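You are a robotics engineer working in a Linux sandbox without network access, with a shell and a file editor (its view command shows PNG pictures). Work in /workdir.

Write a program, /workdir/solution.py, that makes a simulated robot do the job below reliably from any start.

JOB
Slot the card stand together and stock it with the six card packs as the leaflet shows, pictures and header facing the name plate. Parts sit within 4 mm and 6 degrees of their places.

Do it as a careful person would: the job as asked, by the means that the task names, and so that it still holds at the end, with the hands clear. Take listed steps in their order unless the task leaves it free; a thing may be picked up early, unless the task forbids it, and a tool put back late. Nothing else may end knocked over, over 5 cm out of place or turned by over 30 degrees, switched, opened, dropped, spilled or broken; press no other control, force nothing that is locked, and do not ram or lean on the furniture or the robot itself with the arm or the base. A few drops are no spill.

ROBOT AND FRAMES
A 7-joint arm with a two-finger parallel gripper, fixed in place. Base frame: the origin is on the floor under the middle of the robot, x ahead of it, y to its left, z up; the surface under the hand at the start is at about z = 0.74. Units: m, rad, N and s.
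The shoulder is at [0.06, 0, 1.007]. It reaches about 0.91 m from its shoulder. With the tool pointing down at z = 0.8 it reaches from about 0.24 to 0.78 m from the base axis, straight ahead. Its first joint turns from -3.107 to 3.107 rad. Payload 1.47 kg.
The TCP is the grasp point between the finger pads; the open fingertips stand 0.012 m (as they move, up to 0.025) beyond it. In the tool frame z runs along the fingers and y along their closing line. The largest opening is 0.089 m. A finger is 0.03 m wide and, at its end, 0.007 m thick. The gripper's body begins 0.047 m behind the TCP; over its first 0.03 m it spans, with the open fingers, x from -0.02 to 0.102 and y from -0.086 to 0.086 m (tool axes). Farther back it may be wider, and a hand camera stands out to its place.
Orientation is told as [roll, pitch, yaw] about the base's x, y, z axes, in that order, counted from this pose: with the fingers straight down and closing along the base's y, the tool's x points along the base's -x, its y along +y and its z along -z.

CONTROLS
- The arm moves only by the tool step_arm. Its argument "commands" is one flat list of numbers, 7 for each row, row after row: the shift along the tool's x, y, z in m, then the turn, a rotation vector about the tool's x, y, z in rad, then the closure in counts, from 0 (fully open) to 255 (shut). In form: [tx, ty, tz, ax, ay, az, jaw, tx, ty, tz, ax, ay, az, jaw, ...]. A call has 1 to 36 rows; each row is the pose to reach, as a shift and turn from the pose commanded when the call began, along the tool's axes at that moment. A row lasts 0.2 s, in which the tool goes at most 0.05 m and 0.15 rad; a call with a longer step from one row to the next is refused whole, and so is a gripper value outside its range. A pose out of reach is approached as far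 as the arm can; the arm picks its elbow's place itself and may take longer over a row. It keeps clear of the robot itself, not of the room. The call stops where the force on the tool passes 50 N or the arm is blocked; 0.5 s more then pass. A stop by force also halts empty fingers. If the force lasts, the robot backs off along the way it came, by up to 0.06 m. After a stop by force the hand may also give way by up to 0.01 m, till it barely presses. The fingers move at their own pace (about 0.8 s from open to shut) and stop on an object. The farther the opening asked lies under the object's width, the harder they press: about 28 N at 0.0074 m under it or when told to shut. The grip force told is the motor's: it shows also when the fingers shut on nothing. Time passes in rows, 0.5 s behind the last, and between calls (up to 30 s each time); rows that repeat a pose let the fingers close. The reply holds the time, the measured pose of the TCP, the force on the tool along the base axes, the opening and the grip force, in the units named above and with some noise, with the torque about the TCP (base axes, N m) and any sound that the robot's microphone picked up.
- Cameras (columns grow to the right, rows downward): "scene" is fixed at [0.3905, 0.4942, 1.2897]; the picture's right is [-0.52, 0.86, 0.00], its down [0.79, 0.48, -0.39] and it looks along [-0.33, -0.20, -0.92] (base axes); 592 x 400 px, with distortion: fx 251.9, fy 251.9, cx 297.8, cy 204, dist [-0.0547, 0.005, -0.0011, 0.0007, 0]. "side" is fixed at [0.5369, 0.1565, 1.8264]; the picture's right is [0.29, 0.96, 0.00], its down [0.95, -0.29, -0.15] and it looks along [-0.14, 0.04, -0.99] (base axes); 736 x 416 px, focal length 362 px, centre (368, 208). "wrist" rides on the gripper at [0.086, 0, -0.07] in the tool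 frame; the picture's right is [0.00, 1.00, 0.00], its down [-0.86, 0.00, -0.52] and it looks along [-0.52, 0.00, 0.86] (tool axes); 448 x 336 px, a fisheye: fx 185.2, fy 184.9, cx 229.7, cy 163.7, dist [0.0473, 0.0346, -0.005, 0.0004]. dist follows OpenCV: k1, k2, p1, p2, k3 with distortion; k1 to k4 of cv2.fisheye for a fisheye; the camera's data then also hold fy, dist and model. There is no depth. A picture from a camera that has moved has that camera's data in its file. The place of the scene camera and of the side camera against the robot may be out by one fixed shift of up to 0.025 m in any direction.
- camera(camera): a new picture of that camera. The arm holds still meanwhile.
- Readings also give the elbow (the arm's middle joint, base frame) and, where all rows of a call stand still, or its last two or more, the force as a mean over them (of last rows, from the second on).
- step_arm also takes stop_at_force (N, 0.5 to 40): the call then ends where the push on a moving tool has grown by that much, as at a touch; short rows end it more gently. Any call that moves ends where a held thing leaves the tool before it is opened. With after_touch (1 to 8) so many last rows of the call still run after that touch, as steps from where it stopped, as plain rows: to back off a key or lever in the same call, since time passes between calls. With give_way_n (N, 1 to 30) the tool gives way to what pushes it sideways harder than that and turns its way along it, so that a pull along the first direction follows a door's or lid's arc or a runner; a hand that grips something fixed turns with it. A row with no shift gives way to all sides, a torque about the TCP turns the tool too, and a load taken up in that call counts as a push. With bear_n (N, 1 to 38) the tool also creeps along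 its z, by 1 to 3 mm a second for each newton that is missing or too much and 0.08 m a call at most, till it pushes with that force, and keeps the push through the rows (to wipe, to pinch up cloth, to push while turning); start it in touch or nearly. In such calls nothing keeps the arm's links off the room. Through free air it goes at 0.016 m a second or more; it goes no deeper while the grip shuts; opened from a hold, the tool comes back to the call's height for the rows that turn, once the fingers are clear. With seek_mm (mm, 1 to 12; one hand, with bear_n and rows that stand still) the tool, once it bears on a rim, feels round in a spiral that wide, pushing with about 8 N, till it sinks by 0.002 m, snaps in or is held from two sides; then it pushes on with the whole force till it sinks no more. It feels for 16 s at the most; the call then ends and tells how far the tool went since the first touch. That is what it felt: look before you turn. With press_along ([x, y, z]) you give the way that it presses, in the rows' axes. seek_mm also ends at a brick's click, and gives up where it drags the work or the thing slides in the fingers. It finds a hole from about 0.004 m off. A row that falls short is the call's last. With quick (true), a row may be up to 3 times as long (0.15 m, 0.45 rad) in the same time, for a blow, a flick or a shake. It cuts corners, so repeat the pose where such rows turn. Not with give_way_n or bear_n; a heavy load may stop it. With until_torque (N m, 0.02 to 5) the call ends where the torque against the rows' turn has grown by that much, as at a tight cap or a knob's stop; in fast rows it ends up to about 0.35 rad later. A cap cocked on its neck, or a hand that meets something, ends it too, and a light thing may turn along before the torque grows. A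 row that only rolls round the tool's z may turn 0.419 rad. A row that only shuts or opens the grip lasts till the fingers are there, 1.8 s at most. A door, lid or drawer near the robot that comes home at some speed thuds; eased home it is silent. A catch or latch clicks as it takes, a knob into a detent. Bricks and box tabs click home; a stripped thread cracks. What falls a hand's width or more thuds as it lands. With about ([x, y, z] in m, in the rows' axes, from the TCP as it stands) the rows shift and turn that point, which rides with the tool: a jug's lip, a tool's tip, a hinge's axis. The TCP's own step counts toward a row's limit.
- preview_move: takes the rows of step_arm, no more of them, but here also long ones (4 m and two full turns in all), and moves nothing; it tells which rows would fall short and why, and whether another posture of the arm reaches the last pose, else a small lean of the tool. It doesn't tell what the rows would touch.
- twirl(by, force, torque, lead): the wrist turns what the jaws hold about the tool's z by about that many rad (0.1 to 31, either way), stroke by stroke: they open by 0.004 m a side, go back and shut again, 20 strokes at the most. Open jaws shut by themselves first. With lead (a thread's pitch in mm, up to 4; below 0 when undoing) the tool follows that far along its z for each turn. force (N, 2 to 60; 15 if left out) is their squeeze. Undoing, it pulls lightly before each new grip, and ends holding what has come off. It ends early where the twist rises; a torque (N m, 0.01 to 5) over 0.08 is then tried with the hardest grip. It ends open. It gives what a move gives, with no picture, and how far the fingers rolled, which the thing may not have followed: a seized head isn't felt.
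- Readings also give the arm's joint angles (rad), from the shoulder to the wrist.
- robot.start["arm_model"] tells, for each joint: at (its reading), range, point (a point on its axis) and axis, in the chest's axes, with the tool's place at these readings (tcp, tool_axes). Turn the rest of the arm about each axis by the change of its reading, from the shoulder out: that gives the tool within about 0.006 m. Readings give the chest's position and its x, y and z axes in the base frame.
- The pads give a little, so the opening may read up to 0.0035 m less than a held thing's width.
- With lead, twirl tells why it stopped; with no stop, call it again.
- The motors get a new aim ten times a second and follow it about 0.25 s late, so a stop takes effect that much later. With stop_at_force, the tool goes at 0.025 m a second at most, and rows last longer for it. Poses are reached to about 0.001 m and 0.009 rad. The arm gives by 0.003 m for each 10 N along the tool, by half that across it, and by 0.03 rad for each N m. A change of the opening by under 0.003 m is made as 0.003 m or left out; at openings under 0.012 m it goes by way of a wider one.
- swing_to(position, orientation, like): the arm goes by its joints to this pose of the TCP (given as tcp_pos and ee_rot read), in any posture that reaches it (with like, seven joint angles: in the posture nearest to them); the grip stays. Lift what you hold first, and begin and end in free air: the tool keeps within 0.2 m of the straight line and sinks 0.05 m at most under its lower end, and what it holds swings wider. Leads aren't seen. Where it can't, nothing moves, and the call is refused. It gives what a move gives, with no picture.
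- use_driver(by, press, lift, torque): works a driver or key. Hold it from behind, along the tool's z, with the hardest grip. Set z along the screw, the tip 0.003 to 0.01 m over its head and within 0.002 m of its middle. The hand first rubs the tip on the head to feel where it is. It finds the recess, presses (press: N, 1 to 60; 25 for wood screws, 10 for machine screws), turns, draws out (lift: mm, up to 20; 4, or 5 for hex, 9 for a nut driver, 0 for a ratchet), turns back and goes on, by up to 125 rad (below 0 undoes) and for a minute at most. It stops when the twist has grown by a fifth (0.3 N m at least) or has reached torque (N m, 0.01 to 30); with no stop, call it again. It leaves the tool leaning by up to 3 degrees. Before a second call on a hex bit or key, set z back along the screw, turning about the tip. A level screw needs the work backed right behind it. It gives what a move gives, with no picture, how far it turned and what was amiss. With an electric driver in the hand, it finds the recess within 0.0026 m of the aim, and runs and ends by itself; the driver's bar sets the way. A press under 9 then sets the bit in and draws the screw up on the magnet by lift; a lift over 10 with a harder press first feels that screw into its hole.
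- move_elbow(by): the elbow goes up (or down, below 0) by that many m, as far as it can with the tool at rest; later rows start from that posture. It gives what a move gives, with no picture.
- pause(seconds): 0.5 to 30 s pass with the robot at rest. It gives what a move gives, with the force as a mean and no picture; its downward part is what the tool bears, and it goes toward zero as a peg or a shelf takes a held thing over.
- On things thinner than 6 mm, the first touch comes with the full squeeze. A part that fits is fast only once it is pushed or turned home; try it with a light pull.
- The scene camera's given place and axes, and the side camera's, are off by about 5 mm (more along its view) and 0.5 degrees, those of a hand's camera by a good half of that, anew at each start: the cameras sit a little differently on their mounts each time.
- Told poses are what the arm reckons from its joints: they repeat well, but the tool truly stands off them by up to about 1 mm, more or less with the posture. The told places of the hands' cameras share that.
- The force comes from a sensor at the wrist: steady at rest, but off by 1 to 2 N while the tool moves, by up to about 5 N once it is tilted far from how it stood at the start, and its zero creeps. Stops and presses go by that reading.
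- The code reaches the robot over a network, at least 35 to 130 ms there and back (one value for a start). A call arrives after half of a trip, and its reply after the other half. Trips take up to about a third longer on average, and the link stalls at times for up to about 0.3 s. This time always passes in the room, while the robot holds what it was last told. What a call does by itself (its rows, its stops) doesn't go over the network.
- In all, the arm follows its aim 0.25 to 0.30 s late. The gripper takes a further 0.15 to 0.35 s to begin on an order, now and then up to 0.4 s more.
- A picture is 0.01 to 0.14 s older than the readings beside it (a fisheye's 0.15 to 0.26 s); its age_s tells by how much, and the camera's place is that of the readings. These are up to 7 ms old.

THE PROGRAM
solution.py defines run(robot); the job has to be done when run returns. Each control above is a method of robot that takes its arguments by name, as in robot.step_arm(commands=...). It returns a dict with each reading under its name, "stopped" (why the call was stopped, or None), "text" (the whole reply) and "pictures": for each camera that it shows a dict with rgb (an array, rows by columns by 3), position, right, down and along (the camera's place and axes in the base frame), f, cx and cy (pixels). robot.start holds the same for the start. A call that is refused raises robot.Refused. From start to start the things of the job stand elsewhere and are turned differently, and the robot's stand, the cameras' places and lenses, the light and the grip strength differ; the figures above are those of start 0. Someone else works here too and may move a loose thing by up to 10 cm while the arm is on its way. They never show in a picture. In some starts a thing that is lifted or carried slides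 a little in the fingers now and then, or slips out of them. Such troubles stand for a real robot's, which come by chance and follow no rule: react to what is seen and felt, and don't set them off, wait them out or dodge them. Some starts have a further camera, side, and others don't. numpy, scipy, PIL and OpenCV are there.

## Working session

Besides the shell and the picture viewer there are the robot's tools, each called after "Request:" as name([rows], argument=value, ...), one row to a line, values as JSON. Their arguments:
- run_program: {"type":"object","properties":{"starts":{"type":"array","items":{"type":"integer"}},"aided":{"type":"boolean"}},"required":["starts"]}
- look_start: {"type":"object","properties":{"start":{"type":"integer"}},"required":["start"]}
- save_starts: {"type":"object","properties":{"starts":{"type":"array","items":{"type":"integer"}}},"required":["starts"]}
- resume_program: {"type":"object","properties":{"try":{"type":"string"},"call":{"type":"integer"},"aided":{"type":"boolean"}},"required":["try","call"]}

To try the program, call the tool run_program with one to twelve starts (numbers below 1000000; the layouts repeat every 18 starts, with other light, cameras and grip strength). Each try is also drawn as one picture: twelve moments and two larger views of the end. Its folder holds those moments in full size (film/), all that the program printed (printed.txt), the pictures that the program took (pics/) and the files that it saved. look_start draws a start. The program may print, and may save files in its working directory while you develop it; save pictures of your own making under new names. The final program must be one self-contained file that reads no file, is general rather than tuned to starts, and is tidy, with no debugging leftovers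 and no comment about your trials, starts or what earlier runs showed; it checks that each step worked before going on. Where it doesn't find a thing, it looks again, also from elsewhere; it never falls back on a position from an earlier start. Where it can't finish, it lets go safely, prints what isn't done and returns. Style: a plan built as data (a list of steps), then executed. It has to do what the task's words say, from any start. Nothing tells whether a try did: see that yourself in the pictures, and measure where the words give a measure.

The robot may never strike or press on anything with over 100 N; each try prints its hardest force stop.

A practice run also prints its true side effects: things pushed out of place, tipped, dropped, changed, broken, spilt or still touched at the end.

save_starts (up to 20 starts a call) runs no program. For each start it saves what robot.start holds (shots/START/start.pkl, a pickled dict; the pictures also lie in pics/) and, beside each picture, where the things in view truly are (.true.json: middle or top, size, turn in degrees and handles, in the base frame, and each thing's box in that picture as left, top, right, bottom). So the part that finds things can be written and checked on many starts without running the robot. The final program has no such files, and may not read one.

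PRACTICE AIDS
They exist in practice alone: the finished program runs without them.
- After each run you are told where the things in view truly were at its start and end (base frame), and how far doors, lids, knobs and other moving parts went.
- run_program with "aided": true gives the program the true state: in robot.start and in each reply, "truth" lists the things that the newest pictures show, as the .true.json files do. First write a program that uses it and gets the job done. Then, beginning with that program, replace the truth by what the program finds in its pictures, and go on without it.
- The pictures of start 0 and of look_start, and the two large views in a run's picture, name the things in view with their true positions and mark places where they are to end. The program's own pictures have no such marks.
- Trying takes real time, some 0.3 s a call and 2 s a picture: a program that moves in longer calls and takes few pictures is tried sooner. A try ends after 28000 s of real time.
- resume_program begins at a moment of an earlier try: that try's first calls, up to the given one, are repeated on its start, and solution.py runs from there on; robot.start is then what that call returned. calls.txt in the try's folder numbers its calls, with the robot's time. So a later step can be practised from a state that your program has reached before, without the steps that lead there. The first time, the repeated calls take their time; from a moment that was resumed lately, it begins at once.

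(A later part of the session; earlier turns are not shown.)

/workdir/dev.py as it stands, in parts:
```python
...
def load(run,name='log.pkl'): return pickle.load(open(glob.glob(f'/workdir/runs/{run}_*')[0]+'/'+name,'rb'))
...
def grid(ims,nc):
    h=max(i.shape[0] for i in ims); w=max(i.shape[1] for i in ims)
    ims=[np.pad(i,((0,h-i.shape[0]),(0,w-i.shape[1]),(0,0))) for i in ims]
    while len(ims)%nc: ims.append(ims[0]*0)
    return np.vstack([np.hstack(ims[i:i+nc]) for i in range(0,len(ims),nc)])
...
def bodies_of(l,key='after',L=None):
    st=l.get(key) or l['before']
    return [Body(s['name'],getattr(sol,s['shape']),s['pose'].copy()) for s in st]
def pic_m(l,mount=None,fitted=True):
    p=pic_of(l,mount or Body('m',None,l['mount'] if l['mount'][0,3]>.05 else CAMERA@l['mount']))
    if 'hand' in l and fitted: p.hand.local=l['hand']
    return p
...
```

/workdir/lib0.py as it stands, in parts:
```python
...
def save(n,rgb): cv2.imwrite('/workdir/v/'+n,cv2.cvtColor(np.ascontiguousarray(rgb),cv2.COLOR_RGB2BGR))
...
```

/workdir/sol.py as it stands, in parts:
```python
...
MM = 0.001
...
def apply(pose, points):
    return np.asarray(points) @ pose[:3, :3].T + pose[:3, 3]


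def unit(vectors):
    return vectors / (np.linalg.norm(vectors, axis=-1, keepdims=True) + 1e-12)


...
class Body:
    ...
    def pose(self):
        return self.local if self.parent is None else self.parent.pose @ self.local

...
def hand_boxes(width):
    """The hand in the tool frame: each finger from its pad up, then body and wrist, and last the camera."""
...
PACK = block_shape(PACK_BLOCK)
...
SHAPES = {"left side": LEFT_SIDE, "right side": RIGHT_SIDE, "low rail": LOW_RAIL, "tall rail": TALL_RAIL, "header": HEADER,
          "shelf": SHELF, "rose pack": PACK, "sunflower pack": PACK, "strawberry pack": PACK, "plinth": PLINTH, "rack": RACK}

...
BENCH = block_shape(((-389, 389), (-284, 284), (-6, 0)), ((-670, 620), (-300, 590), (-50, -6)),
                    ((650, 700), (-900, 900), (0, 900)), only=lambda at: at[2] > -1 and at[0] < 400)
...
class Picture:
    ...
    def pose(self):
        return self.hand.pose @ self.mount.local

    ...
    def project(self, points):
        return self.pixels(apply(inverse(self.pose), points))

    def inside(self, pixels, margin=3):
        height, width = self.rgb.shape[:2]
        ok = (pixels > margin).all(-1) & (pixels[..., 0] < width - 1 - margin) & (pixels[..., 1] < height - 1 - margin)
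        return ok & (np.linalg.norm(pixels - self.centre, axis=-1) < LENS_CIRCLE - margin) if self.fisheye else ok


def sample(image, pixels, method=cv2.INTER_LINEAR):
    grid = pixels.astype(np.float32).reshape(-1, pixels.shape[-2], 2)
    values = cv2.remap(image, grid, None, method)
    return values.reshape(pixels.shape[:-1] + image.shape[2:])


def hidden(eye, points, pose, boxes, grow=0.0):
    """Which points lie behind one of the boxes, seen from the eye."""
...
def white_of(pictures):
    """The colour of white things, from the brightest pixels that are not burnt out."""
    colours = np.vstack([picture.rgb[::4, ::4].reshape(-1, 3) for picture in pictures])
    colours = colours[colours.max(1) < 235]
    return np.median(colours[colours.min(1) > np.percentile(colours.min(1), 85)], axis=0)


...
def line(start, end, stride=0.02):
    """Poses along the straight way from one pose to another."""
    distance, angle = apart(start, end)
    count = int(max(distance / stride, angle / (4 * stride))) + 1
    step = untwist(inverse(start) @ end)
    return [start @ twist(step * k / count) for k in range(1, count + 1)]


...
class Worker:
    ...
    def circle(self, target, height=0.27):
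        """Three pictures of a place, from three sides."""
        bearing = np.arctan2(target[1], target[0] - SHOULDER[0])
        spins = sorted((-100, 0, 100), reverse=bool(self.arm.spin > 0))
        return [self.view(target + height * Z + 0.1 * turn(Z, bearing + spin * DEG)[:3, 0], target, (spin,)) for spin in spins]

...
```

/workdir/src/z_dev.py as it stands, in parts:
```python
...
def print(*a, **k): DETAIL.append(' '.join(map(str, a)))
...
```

Request:
run_program(starts=[0,1,7,10,14,16], aided=true)

```text
start 0: the program ran to its end; ended at 340 s after 185 calls; force stops 0; side effects: none; picture: runs/017_start0/film.png
truly, at the start (base frame, m): stand plinth middle [0.458, 0.323, 0.755], turned 149.0 degrees; stepped side middle [0.274, 0.508, 0.824], turned -135.0 degrees; stepped side middle [0.318, 0.552, 0.824], turned -135.0 degrees; low rail middle [0.178, 0.411, 0.771], turned -45.0 degrees; tall rail middle [0.21, 0.443, 0.788], turned -45.0 degrees; tall rail middle [0.241, 0.475, 0.788], turned -45.0 degrees; header panel middle [0.354, 0.589, 0.814], turned -45.0 degrees; divided shelf middle [0.675, 0.202, 0.772], turned -45.0 degrees; strawberry card pack middle [0.537, 0.148, 0.784], turned -42.0 degrees; strawberry card pack middle [0.574, 0.021, 0.784], turned -49.0 degrees; divided shelf middle [0.807, 0.273, 0.772], turned 7.0 degrees; sunflower card pack middle [0.665, 0.114, 0.784], turned -42.0 degrees; sunflower card pack middle [0.653, 0.047, 0.784], turned -71.0 degrees; divided shelf middle [0.539, 0.42, 0.772], turned -45.0 degrees; rose card pack middle [0.583, 0.195, 0.784], turned -42.0 degrees; rose card pack middle [0.581, -0.047, 0.784], turned -58.0 degrees
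truly, at the end (base frame, m): stand plinth middle [0.458, 0.323, 0.755], turned 149.0 degrees; stepped side middle [0.528, 0.282, 0.825], turned 149.0 degrees; stepped side middle [0.389, 0.365, 0.825], turned 149.0 degrees; low rail middle [0.486, 0.369, 0.786], turned 149.0 degrees; tall rail middle [0.467, 0.339, 0.803], turned 149.0 degrees; tall rail middle [0.449, 0.309, 0.837], turned 149.0 degrees; header panel middle [0.431, 0.278, 0.897], turned 149.0 degrees; divided shelf middle [0.675, 0.202, 0.772], turned -44.0 degrees; strawberry card pack middle [0.537, 0.148, 0.784], turned -42.0 degrees; strawberry card pack middle [0.574, 0.021, 0.784], turned -49.0 degrees; divided shelf middle [0.807, 0.273, 0.772], turned 7.0 degrees; sunflower card pack middle [0.665, 0.114, 0.784], turned -42.0 degrees; sunflower card pack middle [0.653, 0.047, 0.784], turned -71.0 degrees; divided shelf middle [0.539, 0.42, 0.772], turned -45.0 degrees; rose card pack middle [0.583, 0.195, 0.784], turned -42.0 degrees; rose card pack middle [0.581, -0.047, 0.784], turned -58.0 degrees
FAILED at 6 it slipped out of the fingers picture 45
done 6 ['  >> 76.2 ["stopped in row 5: the force on the tool changed by as much as was asked; the commanded pose now lies on the row\'s line, as far along as th', "  >> 298.0 ['heard: thud', 'stopped in row 8: the held thing left the tool; the commanded pose is now the measured one'] stopped in row 8: the held th"]

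start 1: the program ran to its end; ended at 564 s after 286 calls; force stops 0; side effects: none; picture: runs/017_start1/film.png
truly, at the start (base frame, m): stand plinth middle [0.249, 0.343, 0.755], turned -141.0 degrees; stepped side middle [0.088, 0.597, 0.824], turned -131.0 degrees; stepped side middle [0.129, 0.644, 0.824], turned -131.0 degrees; low rail middle [-0.002, 0.494, 0.771], turned -41.0 degrees; tall rail middle [0.027, 0.528, 0.788], turned -41.0 degrees; tall rail middle [0.057, 0.562, 0.788], turned -41.0 degrees; header panel middle [0.162, 0.682, 0.814], turned -41.0 degrees; divided shelf middle [0.514, 0.302, 0.772], turned -38.0 degrees; strawberry card pack middle [0.371, 0.253, 0.784], turned -38.0 degrees; strawberry card pack middle [0.448, 0.076, 0.784], turned 82.0 degrees; divided shelf middle [0.588, 0.32, 0.772], turned -46.0 degrees; sunflower card pack middle [0.474, 0.241, 0.784], turned -125.0 degrees; sunflower card pack middle [0.34, 0.178, 0.784], turned -13.0 degrees; divided shelf middle [0.349, 0.566, 0.772], turned -40.0 degrees; rose card pack middle [0.536, 0.172, 0.784], turned 120.0 degrees; rose card pack middle [0.612, 0.392, 0.784], turned 148.0 degrees
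truly, at the end (base frame, m): stand plinth middle [0.249, 0.343, 0.755], turned -141.0 degrees; stepped side middle [0.312, 0.394, 0.825], turned -141.0 degrees; stepped side middle [0.187, 0.292, 0.825], turned -141.0 degrees; low rail middle [0.216, 0.383, 0.786], turned -141.0 degrees; tall rail middle [0.238, 0.356, 0.803], turned -141.0 degrees; tall rail middle [0.261, 0.329, 0.837], turned -141.0 degrees; header panel middle [0.283, 0.302, 0.897], turned -141.0 degrees; divided shelf middle [0.272, 0.315, 0.864], turned 39.0 degrees; strawberry card pack middle [0.195, 0.344, 0.813], turned -141.0 degrees; strawberry card pack middle [0.261, 0.399, 0.813], turned -141.0 degrees; divided shelf middle [0.25, 0.343, 0.83], turned 39.0 degrees; sunflower card pack middle [0.216, 0.317, 0.847], turned -140.0 degrees; sunflower card pack middle [0.283, 0.371, 0.847], turned -141.0 degrees; divided shelf middle [0.228, 0.37, 0.796], turned -141.0 degrees; rose card pack middle [0.305, 0.344, 0.881], turned -141.0 degrees; rose card pack middle [0.238, 0.29, 0.881], turned -141.0 degrees
done 15 ['  >> 80.5 ["stopped in row 8: the force on the tool changed by as much as was asked; the commanded pose now lies on the row\'s line, as far along as th']

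start 7: the program ran to its end; ended at 142 s after 72 calls; force stops 0; side effects: none; picture: runs/017_start7/film.png
truly, at the start (base frame, m): stand plinth middle [0.486, 0.253, 0.755], turned -41.0 degrees; stepped side middle [0.39, 0.484, 0.824], turned -137.0 degrees; stepped side middle [0.435, 0.527, 0.824], turned -137.0 degrees; low rail middle [0.291, 0.39, 0.771], turned -47.0 degrees; tall rail middle [0.323, 0.421, 0.788], turned -47.0 degrees; tall rail middle [0.356, 0.452, 0.788], turned -47.0 degrees; header panel middle [0.472, 0.562, 0.814], turned -47.0 degrees; divided shelf middle [0.78, 0.165, 0.772], turned -47.0 degrees; strawberry card pack middle [0.863, 0.063, 0.784], turned 7.0 degrees; strawberry card pack middle [0.634, 0.015, 0.784], turned -52.0 degrees; divided shelf middle [0.91, 0.187, 0.772], turned -93.0 degrees; sunflower card pack middle [0.696, 0.067, 0.784], turned 43.0 degrees; sunflower card pack middle [0.676, 0.145, 0.784], turned -143.0 degrees; divided shelf middle [0.604, 0.38, 0.772], turned 91.0 degrees; rose card pack middle [0.685, -0.096, 0.784], turned 124.0 degrees; rose card pack middle [0.741, -0.053, 0.784], turned 55.0 degrees
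truly, at the end (base frame, m): stand plinth middle [0.486, 0.253, 0.755], turned -41.0 degrees; stepped side middle [0.425, 0.306, 0.825], turned -41.0 degrees; stepped side middle [0.546, 0.199, 0.825], turned -41.0 degrees; low rail middle [0.291, 0.39, 0.771], turned -47.0 degrees; tall rail middle [0.323, 0.421, 0.788], turned -47.0 degrees; tall rail middle [0.356, 0.452, 0.788], turned -47.0 degrees; header panel middle [0.472, 0.562, 0.814], turned -47.0 degrees; divided shelf middle [0.78, 0.165, 0.772], turned -47.0 degrees; strawberry card pack middle [0.863, 0.063, 0.784], turned 7.0 degrees; strawberry card pack middle [0.634, 0.015, 0.784], turned -52.0 degrees; divided shelf middle [0.91, 0.187, 0.772], turned -93.0 degrees; sunflower card pack middle [0.696, 0.067, 0.784], turned 43.0 degrees; sunflower card pack middle [0.676, 0.145, 0.784], turned -143.0 degrees; divided shelf middle [0.604, 0.38, 0.772], turned 91.0 degrees; rose card pack middle [0.685, -0.096, 0.784], turned 124.0 degrees; rose card pack middle [0.741, -0.053, 0.784], turned 55.0 degrees
FAILED at 1 it slipped out of the fingers picture 17
done 1 ['  >> 69.5 ["stopped in row 7: the force on the tool changed by as much as was asked; the commanded pose now lies on the row\'s line, as far along as th', "  >> 99.1 ['stopped in row 25: the held thing left the tool; the commanded pose is now the measured one'] stopped in row 25: the held thing left the t"]

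start 10: the program ran to its end; ended at 540 s after 274 calls; force stops 0; side effects: none; picture: runs/017_start10/film.png
truly, at the start (base frame, m): stand plinth middle [0.437, 0.243, 0.755], turned -129.0 degrees; stepped side middle [0.324, 0.421, 0.824], turned -134.0 degrees; stepped side middle [0.367, 0.465, 0.824], turned -134.0 degrees; low rail middle [0.229, 0.323, 0.771], turned -44.0 degrees; tall rail middle [0.26, 0.355, 0.788], turned -44.0 degrees; tall rail middle [0.292, 0.387, 0.788], turned -44.0 degrees; header panel middle [0.403, 0.502, 0.814], turned -44.0 degrees; divided shelf middle [0.727, 0.118, 0.772], turned -44.0 degrees; strawberry card pack middle [0.598, 0.054, 0.784], turned -74.0 degrees; strawberry card pack middle [0.699, -0.126, 0.783], turned 102.0 degrees; divided shelf middle [0.869, 0.179, 0.772], turned 75.0 degrees; sunflower card pack middle [0.737, 0.026, 0.784], turned -55.0 degrees; sunflower card pack middle [0.531, -0.017, 0.784], turned -27.0 degrees; divided shelf middle [0.59, 0.335, 0.772], turned -44.0 degrees; rose card pack middle [0.635, 0.109, 0.784], turned -41.0 degrees; rose card pack middle [0.714, -0.042, 0.784], turned 102.0 degrees
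truly, at the end (base frame, m): stand plinth middle [0.437, 0.243, 0.755], turned -129.0 degrees; stepped side middle [0.489, 0.305, 0.825], turned -130.0 degrees; stepped side middle [0.386, 0.18, 0.825], turned -130.0 degrees; low rail middle [0.397, 0.276, 0.786], turned 50.0 degrees; tall rail middle [0.424, 0.254, 0.803], turned -130.0 degrees; tall rail middle [0.451, 0.231, 0.837], turned -130.0 degrees; header panel middle [0.478, 0.209, 0.897], turned -130.0 degrees; divided shelf middle [0.465, 0.22, 0.864], turned -129.0 degrees; strawberry card pack middle [0.598, 0.054, 0.784], turned -74.0 degrees; strawberry card pack middle [0.699, -0.126, 0.783], turned 102.0 degrees; divided shelf middle [0.412, 0.265, 0.796], turned 50.0 degrees; sunflower card pack middle [0.41, 0.209, 0.847], turned -129.0 degrees; sunflower card pack middle [0.465, 0.277, 0.847], turned -130.0 degrees; divided shelf middle [0.438, 0.243, 0.83], turned 50.0 degrees; rose card pack middle [0.493, 0.254, 0.881], turned -130.0 degrees; rose card pack middle [0.437, 0.187, 0.881], turned -129.0 degrees
FAILED at 13 it is not where it was picture 67
done 13 ['  >> 73.8 ["stopped in row 8: the force on the tool changed by as much as was asked; the commanded pose now lies on the row\'s line, as far along as th']

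start 14: the program ran to its end; ended at 554 s after 287 calls; force stops 0; side effects: none; picture: runs/017_start14/film.png
truly, at the start (base frame, m): stand plinth middle [0.544, 0.152, 0.755], turned -32.0 degrees; stepped side middle [0.392, 0.38, 0.824], turned -134.0 degrees; stepped side middle [0.435, 0.425, 0.824], turned -134.0 degrees; low rail middle [0.297, 0.282, 0.771], turned -44.0 degrees; tall rail middle [0.328, 0.314, 0.788], turned -44.0 degrees; tall rail middle [0.36, 0.347, 0.788], turned -44.0 degrees; header panel middle [0.47, 0.462, 0.814], turned -44.0 degrees; divided shelf middle [0.796, 0.08, 0.772], turned -44.0 degrees; strawberry card pack middle [0.66, 0.024, 0.784], turned -41.0 degrees; strawberry card pack middle [0.698, -0.102, 0.784], turned -48.0 degrees; divided shelf middle [0.916, 0.113, 0.772], turned -32.0 degrees; sunflower card pack middle [0.657, -0.115, 0.784], turned 137.0 degrees; sunflower card pack middle [0.615, -0.023, 0.784], turned -48.0 degrees; divided shelf middle [0.658, 0.296, 0.772], turned -44.0 degrees; rose card pack middle [0.726, 0.057, 0.784], turned 97.0 degrees; rose card pack middle [0.781, -0.048, 0.784], turned -51.0 degrees
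truly, at the end (base frame, m): stand plinth middle [0.544, 0.152, 0.755], turned -32.0 degrees; stepped side middle [0.476, 0.195, 0.825], turned -32.0 degrees; stepped side middle [0.613, 0.109, 0.825], turned -32.0 degrees; low rail middle [0.516, 0.107, 0.786], turned -32.0 degrees; tall rail middle [0.535, 0.138, 0.803], turned -32.0 degrees; tall rail middle [0.554, 0.167, 0.837], turned -32.0 degrees; header panel middle [0.572, 0.197, 0.897], turned -32.0 degrees; divided shelf middle [0.526, 0.123, 0.796], turned -32.0 degrees; strawberry card pack middle [0.66, 0.024, 0.784], turned -41.0 degrees; strawberry card pack middle [0.698, -0.102, 0.784], turned -49.0 degrees; divided shelf middle [0.563, 0.182, 0.864], turned 148.0 degrees; sunflower card pack middle [0.651, -0.077, 0.784], turned 112.0 degrees; sunflower card pack middle [0.507, 0.174, 0.847], turned -32.0 degrees; divided shelf middle [0.545, 0.152, 0.83], turned 148.0 degrees; rose card pack middle [0.525, 0.203, 0.881], turned -32.0 degrees; rose card pack middle [0.599, 0.157, 0.881], turned -32.0 degrees
FAILED at 12 it slipped out of the fingers picture 72
done 12 ['  >> 75.2 ["stopped in row 10: the force on the tool changed by as much as was asked; the commanded pose now lies on the row\'s line, as far along as t', "  >> 515.4 ['heard: thud', 'stopped in row 16: the held thing left the tool; the commanded pose is now the measured one'] stopped in row 16: the held "]

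start 16: the program ran to its end; ended at 703 s after 341 calls; force stops 0; side effects: none; picture: runs/017_start16/film.png
truly, at the start (base frame, m): stand plinth middle [0.524, -0.015, 0.755], turned -90.0 degrees; stepped side middle [0.543, 0.234, 0.824], turned 180.0 degrees; stepped side middle [0.605, 0.234, 0.824], turned 180.0 degrees; low rail middle [0.406, 0.236, 0.771], turned -90.0 degrees; tall rail middle [0.451, 0.235, 0.788], turned -90.0 degrees; tall rail middle [0.496, 0.235, 0.788], turned -90.0 degrees; header panel middle [0.656, 0.233, 0.814], turned -90.0 degrees; divided shelf middle [0.614, -0.297, 0.772], turned 89.0 degrees; strawberry card pack middle [0.471, -0.237, 0.784], turned 95.0 degrees; strawberry card pack middle [0.419, -0.454, 0.75], turned -10.0 degrees; divided shelf middle [0.667, -0.267, 0.772], turned -90.0 degrees; sunflower card pack middle [0.541, -0.293, 0.784], turned -159.0 degrees; sunflower card pack middle [0.38, -0.296, 0.784], turned 103.0 degrees; divided shelf middle [0.664, -0.017, 0.772], turned -90.0 degrees; rose card pack middle [0.425, -0.258, 0.784], turned 95.0 degrees; rose card pack middle [0.551, -0.456, 0.75], turned -172.0 degrees
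truly, at the end (base frame, m): stand plinth middle [0.526, -0.015, 0.755], turned -90.0 degrees; stepped side middle [0.527, 0.066, 0.825], turned -90.0 degrees; stepped side middle [0.525, -0.096, 0.825], turned -90.0 degrees; low rail middle [0.474, -0.015, 0.786], turned -90.0 degrees; tall rail middle [0.509, -0.015, 0.803], turned -90.0 degrees; tall rail middle [0.544, -0.016, 0.837], turned -90.0 degrees; header panel middle [0.578, -0.016, 0.897], turned -90.0 degrees; divided shelf middle [0.561, -0.015, 0.864], turned -90.0 degrees; strawberry card pack middle [0.49, 0.029, 0.813], turned -90.0 degrees; strawberry card pack middle [0.493, -0.057, 0.813], turned -90.0 degrees; divided shelf middle [0.492, -0.014, 0.796], turned 90.0 degrees; sunflower card pack middle [0.527, -0.059, 0.847], turned -90.0 degrees; sunflower card pack middle [0.525, 0.028, 0.847], turned -90.0 degrees; divided shelf middle [0.527, -0.014, 0.83], turned 90.0 degrees; rose card pack middle [0.561, 0.028, 0.881], turned -90.0 degrees; rose card pack middle [0.561, -0.059, 0.881], turned -90.0 degrees
done 15 ['  >> 73.2 ["stopped in row 7: the force on the tool changed by as much as was asked; the commanded pose now lies on the row\'s line, as far along as th']
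```

```bash
cd /workdir
cat > data.py <<'E'
from dev import *
import os
def logs():
    out=[]
    for f in sorted(glob.glob('/workdir/runs/0*/log.pkl')):
        n=os.path.basename(os.path.dirname(f))
        if int(n[:3])>=14: out.append(n)
    return out
def log(n): return pickle.load(open(f'/workdir/runs/{n}/log.pkl','rb'))
def survey_of(n):
    L=[l for l in log(n)[:13] if l['tag']=='survey' and 'after' in l]; return L
E
cat > t13.py <<'E'
from data import *
import matplotlib; matplotlib.use('Agg'); import matplotlib.pyplot as plt
S={}
rng=np.random.default_rng(0)
for n in logs():
    L=survey_of(n); P=[pic_m(l) for l in L]; B=bodies_of(L[0]); white=white_of(P); print(n,len(L),white)
    for p in P:
        eye=p.pose[:3,3]
        for b in B:
            if b.name=='leaflet' or (b.shape is PACK and abs(b.pose[2,2])<.995): continue
            for m,h in b.shape.boxes[:2 if b.shape is not BENCH else 2]:
                for ax,s in ((0,1),(0,-1),(1,1),(1,-1),(2,1)):
                    if np.delete(h,ax).min()<.008 or (b.shape is PACK and (ax,s)==(1,-1)) or (b.shape is BENCH and ax!=2): continue
                    q=m+rng.uniform(-1,1,(10 if b.shape is not BENCH else 60,3))*(h-.005).clip(0); q[:,ax]=m[ax]+s*(h[ax]+.0005); W=apply(b.pose,q)
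                    ok=(unit(eye-W)@b.pose[:3,ax]*s>.35); px=p.project(W); ok&=p.inside(px)&~hidden(eye,W,p.hand.pose,hand_boxes(p.width)[:-2],.003)
                    for o in B:
                        ok&=~hidden(eye,W,o.pose,o.shape.boxes,.003 if o is not b else 0)
                    if ok.any():
                        name=b.name if b.shape is not BENCH else 'mat' if h[2]<.005 else 'table'
                        name='panel' if 'rail' in name or 'side' in name else name
                        S.setdefault(name,[]).append(sample(cv2.blur(p.rgb,(3,3)),px[None,ok])[0]/white)
fig,A=plt.subplots(1,2,figsize=(18,9))
col=dict(mat='b',table='k',panel='peru',shelf='orange',header='purple',plinth='saddlebrown',rack='g'); col.update({'rose pack':'hotpink','sunflower pack':'y','strawberry pack':'r'})
for k,v in S.items():
    v=np.log(np.vstack(v)+.003); v=v[rng.permutation(len(v))[:1500]]; print(k,len(v),np.percentile(v[:,0]-v[:,1],(5,50,95)),np.percentile(v[:,2]-v[:,1],(5,50,95)),np.percentile(v[:,0],(5,50,95)))
    A[0].scatter(v[:,0]-v[:,1],v[:,2]-v[:,1],s=3,c=col[k],label=k); A[1].scatter(v[:,0]-v[:,1],v[:,0],s=3,c=col[k])
A[0].legend(); plt.tight_layout(); plt.savefig('v/s.png',dpi=80)
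E
python3 t13.py
```

```text
Traceback (most recent call last):
  File "/workdir/t13.py", line 2, in <module>
    import matplotlib; matplotlib.use('Agg'); import matplotlib.pyplot as plt
    ^^^^^^^^^^^^^^^^^
ModuleNotFoundError: No module named 'matplotlib'
```

View /workdir/v/s.png

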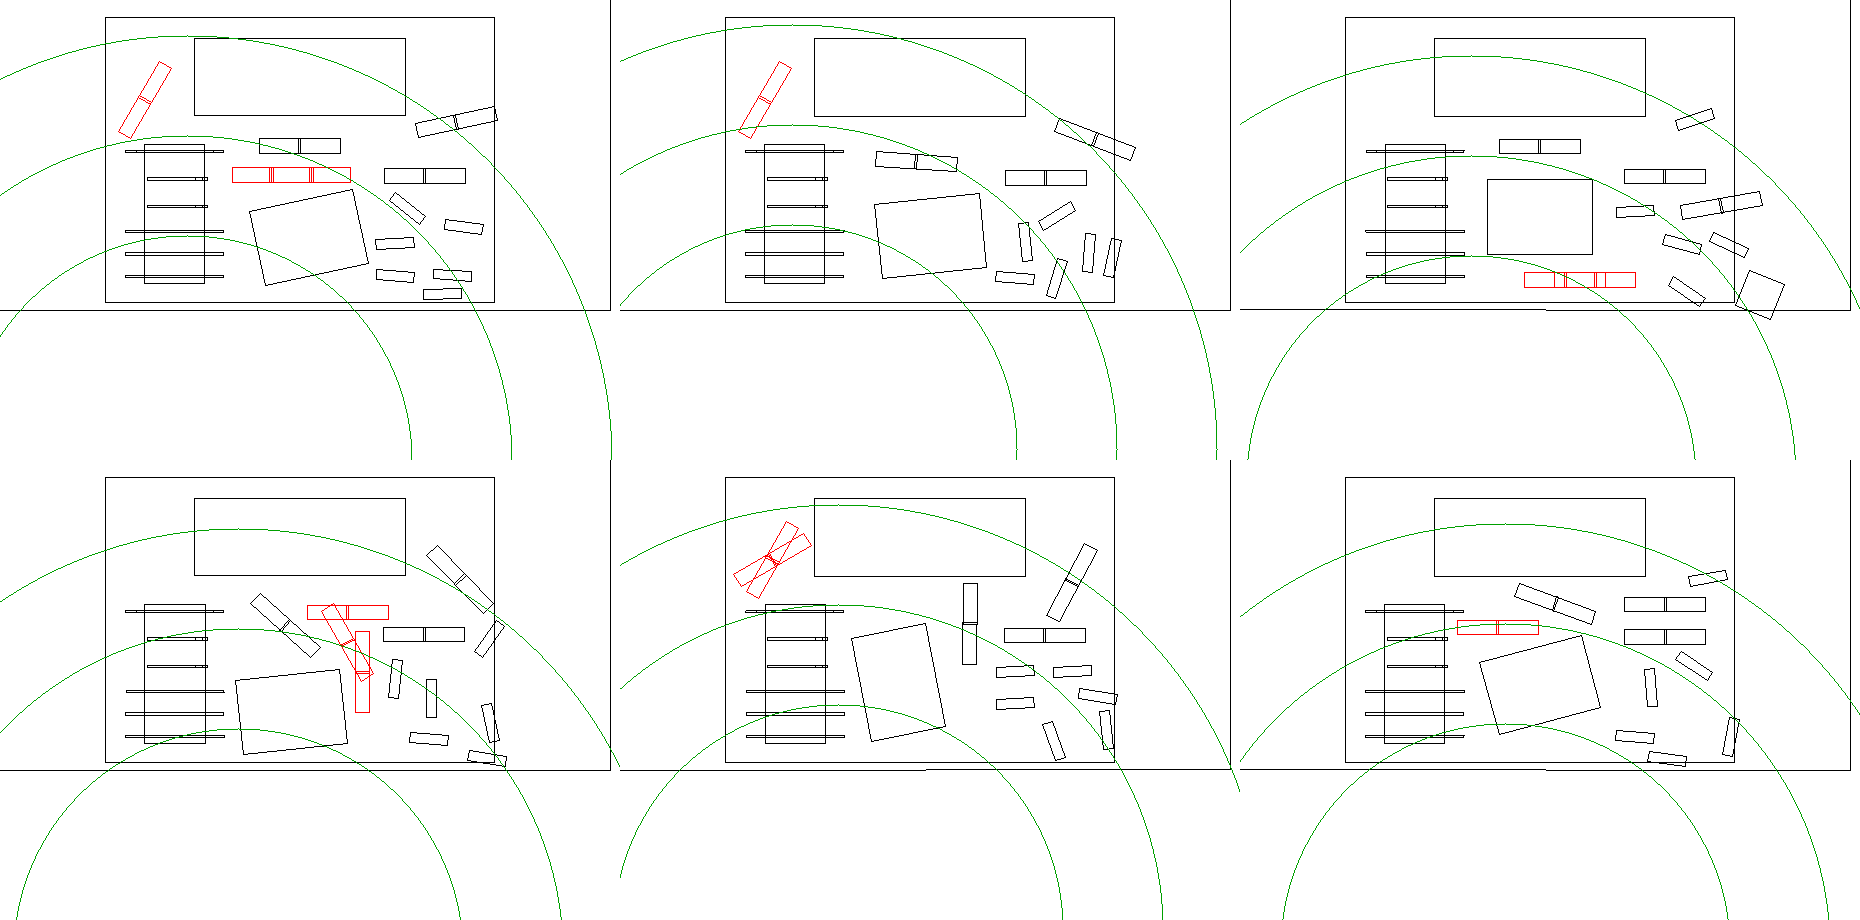

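```bash
cd /workdir && python3 - <<'E'
s=open('t13.py').read()
s=s.replace("import matplotlib; matplotlib.use('Agg'); import matplotlib.pyplot as plt\n","")
s=s[:s.index('fig,A=')]+'''pickle.dump(S,open('/tmp/S.pkl','wb'))
col=dict(mat=(0,0,255),table=(0,0,0),panel=(0,190,190),shelf=(255,140,0),header=(128,0,160),plinth=(110,60,20),rack=(0,150,0)); col.update({'rose pack':(255,105,220),'sunflower pack':(200,200,0),'strawberry pack':(255,0,0)})
im=np.full((800,1500,3),255,np.uint8)
for x in np.arange(-1,3,.5):
    for o in (0,750): cv2.line(im,(o+int(200+x*190),0),(o+int(200+x*190),800),(220,220,220)); cv2.putText(im,str(x),(o+int(200+x*190),795),0,.4,(0,0,0))
for y in np.arange(-4.5,1.5,.5): cv2.line(im,(0,int(200-y*130)),(1500,int(200-y*130)),(220,220,220)); cv2.putText(im,str(y),(0,int(200-y*130)),0,.4,(0,0,0))
for k,v in S.items():
    v=np.log(np.vstack(v)+.003); v=v[rng.permutation(len(v))[:1200]]; print(k,len(v),np.percentile(v[:,0]-v[:,1],(5,50,95)),np.percentile(v[:,2]-v[:,1],(5,50,95)),np.percentile(v[:,0],(5,50,95)))
    for r,g,b in v: cv2.circle(im,(int(200+(r-g)*190),int(200-(b-g)*130)),1,col[k],-1); cv2.circle(im,(950+int((r-g)*190),int(200-r*130)),1,col[k],-1)
save('s.png',im)
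'''
open('t13.py','w').write(s)
E
python3 t13.py
```

```text
014_start11 10 [182.965 163.2   146.075]
015_start0 10 [132.769 129.898 125.651]
015_start2 10 [163.2   152.192 160.016]
015_start4 10 [117.369 113.333 104.192]
015_start8 10 [97.898 89.416 76.863]
017_start0 10 [120.098 117.369 116.016]
017_start1 10 [109.369 101.651  96.663]
017_start10 10 [94.216 88.235 74.682]
017_start14 10 [153.741 155.298 152.192]
017_start16 10 [128.475 120.098 106.765]
017_start7 10 [156.863 132.769 113.333]
mat 1200 [-0.459 -0.361 -0.166] [0.449 0.614 0.712] [-3.262 -2.335 -1.777]
table 978 [-0.039  0.012  0.387] [-0.133 -0.055  0.153] [-0.965 -0.288  0.253]
rack 486 [0.265 0.453 0.673] [-0.684 -0.311 -0.054] [-4.718 -2.208 -0.915]
panel 665 [0.253 0.516 0.731] [-1.18  -0.745 -0.428] [-2.937 -1.587 -0.335]
header 194 [0.397 1.559 1.704] [-0.002  0.705  0.784] [-2.602 -1.758 -1.109]
plinth 869 [0.084 0.371 0.578] [-0.467 -0.175  0.272] [-4.668 -1.599 -0.859]
shelf 1200 [0.224 0.322 0.463] [-0.767 -0.578 -0.419] [-1.889 -0.619  0.017]
strawberry pack 1200 [1.542 2.    2.395] [0.062 0.221 0.471] [-2.708 -1.084 -0.296]
sunflower pack 1200 [0.308 0.364 0.578] [-2.609 -2.129 -1.574] [-2.193 -0.249  0.148]
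rose pack 1200 [0.63  0.725 0.896] [0.175 0.265 0.375] [-1.994 -0.204  0.196]
```

View /workdir/v/s.png

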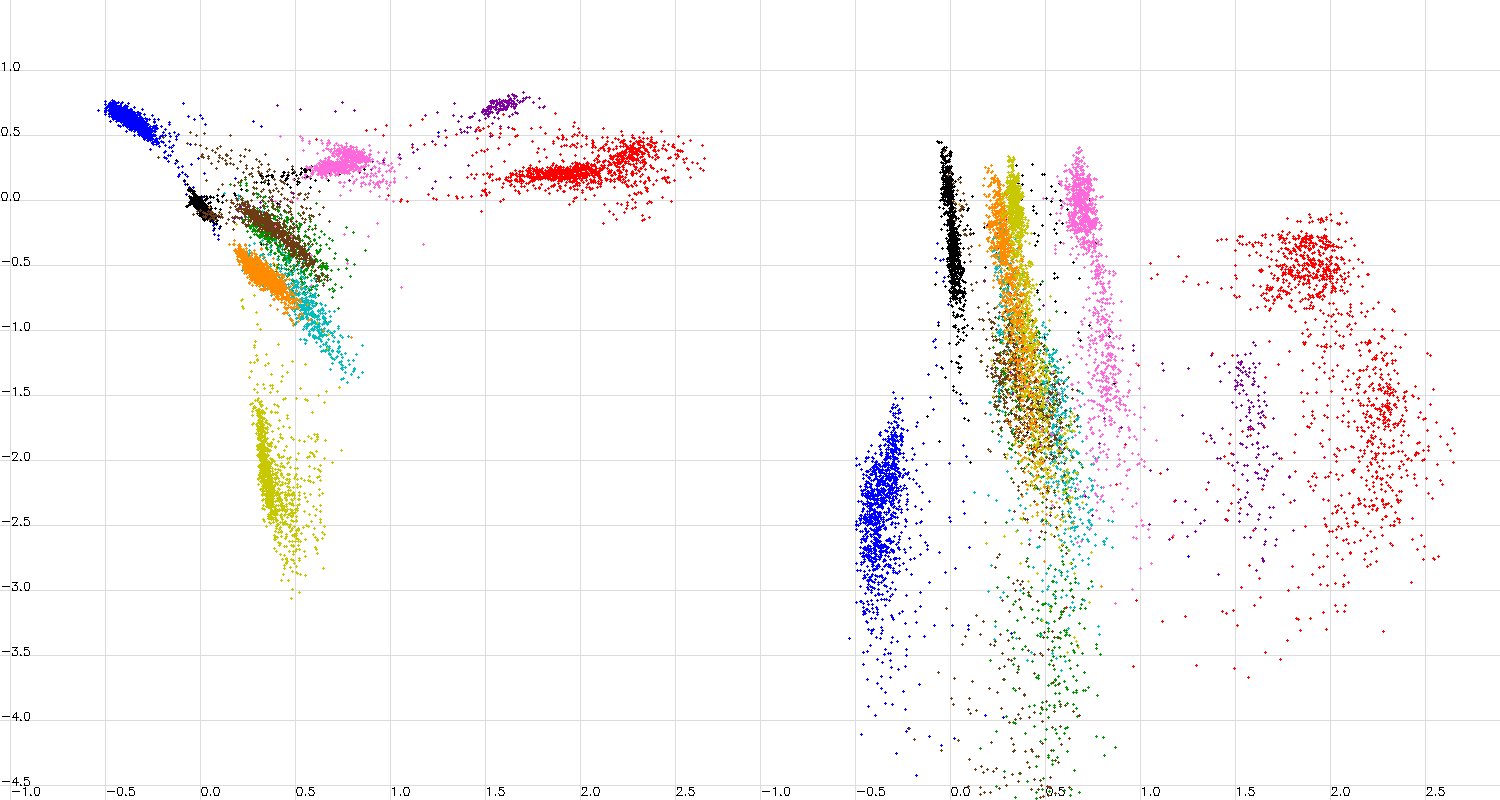

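```bash
cd /workdir && cat > t14.py <<'E'
from data import *
acc={}; lab={'plinth':[],'header':[]}
g=np.arange(-38,38.1,1)*MM; P=np.stack(np.broadcast_arrays(g[None,:],np.full((1,1),-.0102),-g[:,None]),-1)
for n in logs():
    L=log(n); white=white_of([pic_m(l) for l in survey_of(n)])
    for l in L:
        if 'after' not in l: continue
        p=pic_m(l); B=bodies_of(l); eye=p.pose[:3,3]
        def seen(b,Q,nrm):
            W=apply(b.pose,Q); px=p.project(W); ok=p.inside(px)&~hidden(eye,W,p.hand.pose,hand_boxes(p.width)[:-2],.002)&(unit(eye-W)@b.pose[:3,:3]@nrm>.35)
            for o in B:
                if o is not b: ok&=~hidden(eye,W,o.pose,o.shape.boxes,.001)
            return px,ok
        if l['tag']=='survey':
            for b in B:
                if b.name in lab:
                    Q=np.array([(x,-.0675,.001) if b.name=='plinth' else (x,-.003,.101+s*.008) for x in np.linspace(-.045,.045,10) for s in(-1,1)]); px,ok=seen(b,Q,Z if b.name=='plinth' else -Y)
                    if ok.any(): lab[b.name].append(sample(cv2.blur(p.rgb,(3,3)),px[None,ok])[0]/white)
        elif l['tag'] in('pick','after') and B[l['index']].shape is PACK and not n.endswith(('t16','t8')):
            b=B[l['index']]; px,ok=seen(b,P.reshape(-1,3),-Y)
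            if ok.mean()>.9:
                im=sample(p.rgb,px.reshape(77,77,2)).min(-1); acc.setdefault(b.name,[]).append(im/np.percentile(im[9:-9,9:-9],75))
for k,v in lab.items():
    v=np.log(np.vstack(v)+.004); print(k,np.percentile(v[:,0]-v[:,1],(10,50,90)),np.percentile(v[:,2]-v[:,1],(10,50,90)))
ims=[]
for k,v in acc.items():
    m=np.median(v,0); ink=1-cv2.GaussianBlur(m,(0,0),1.0).clip(0,1); rots=[np.rot90(ink,q) for q in ((1,3) if 'sun' in k else (1,2,3))]
    d=ink-np.max(rots,0); d[:9]=d[-9:]=0; d[:,:9]=d[:,-9:]=0; e=d.copy(); spots=[]
    for _ in range(6):
        y,x=np.unravel_index(e.argmax(),e.shape); spots.append((int(x-38),int(38-y),round(float(e[y,x]),2))); cv2.circle(e,(int(x),int(y)),6,0,-1)
    print(k,len(v),spots,'frame',np.percentile([np.median(i[30:46,2:5]) for i in v],(0,50,100)))
    ims+=[cv2.resize((np.clip(a,0,1)*255).astype(np.uint8),None,fx=4,fy=4)[...,None].repeat(3,2) for a in (m,d*1.5)]
save('s.png',grid(ims,6))
E
python3 t14.py
```

```text
plinth [0.023 0.049 0.071] [-0.153 -0.123 -0.093]
header [0.103 0.179 0.249] [-0.136 -0.098 -0.06 ]
rose pack 10 [(-1, -21, 0.88), (-2, -27, 0.62), (17, 12, 0.59), (-17, 10, 0.55), (3, -16, 0.53), (4, -29, 0.41)] frame [0.293 0.429 0.812]
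sunflower pack 8 [(0, 24, 0.55), (1, -29, 0.48), (10, -28, 0.42), (-8, 21, 0.41), (9, 22, 0.37), (-9, -28, 0.35)] frame [0.041 0.059 0.091]
strawberry pack 4 [(-18, -15, 0.61), (2, -28, 0.56), (9, -28, 0.51), (-4, -27, 0.48), (16, -28, 0.4), (19, -1, 0.38)] frame [0.03  0.051 3.543]
```

View /workdir/v/s.png

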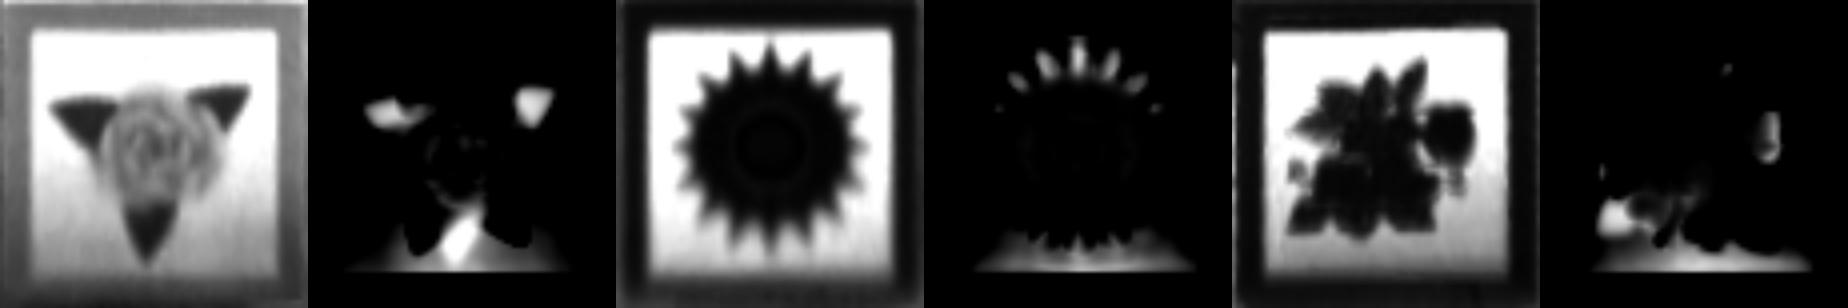

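```bash
cd /workdir && ls && wc -l src/*.py
```

```text
A3.pkl
base.py
build.sh
data.py
dev.py
lib0.py
meas.py
mount3.pkl
pics
runs
sheet.py
shots
sol.py
solution.py
src
start0
t1.py
t10.py
t11.py
t12.py
t13.py
t14.py
t2.py
t3.py
t4.py
t5.py
t6.py
t7.py
t8.py
t9.py
v
  149 src/a_geometry.py
  122 src/b_parts.py
  191 src/c_camera.py
   33 src/d_finder.py
  121 src/e_room.py
  158 src/f_grips.py
  100 src/g_arm.py
   19 src/h_plan.py
  215 src/i_worker.py
   43 src/z_collect.py
   82 src/z_dev.py
   11 src/z_x.py
 1244 total
```

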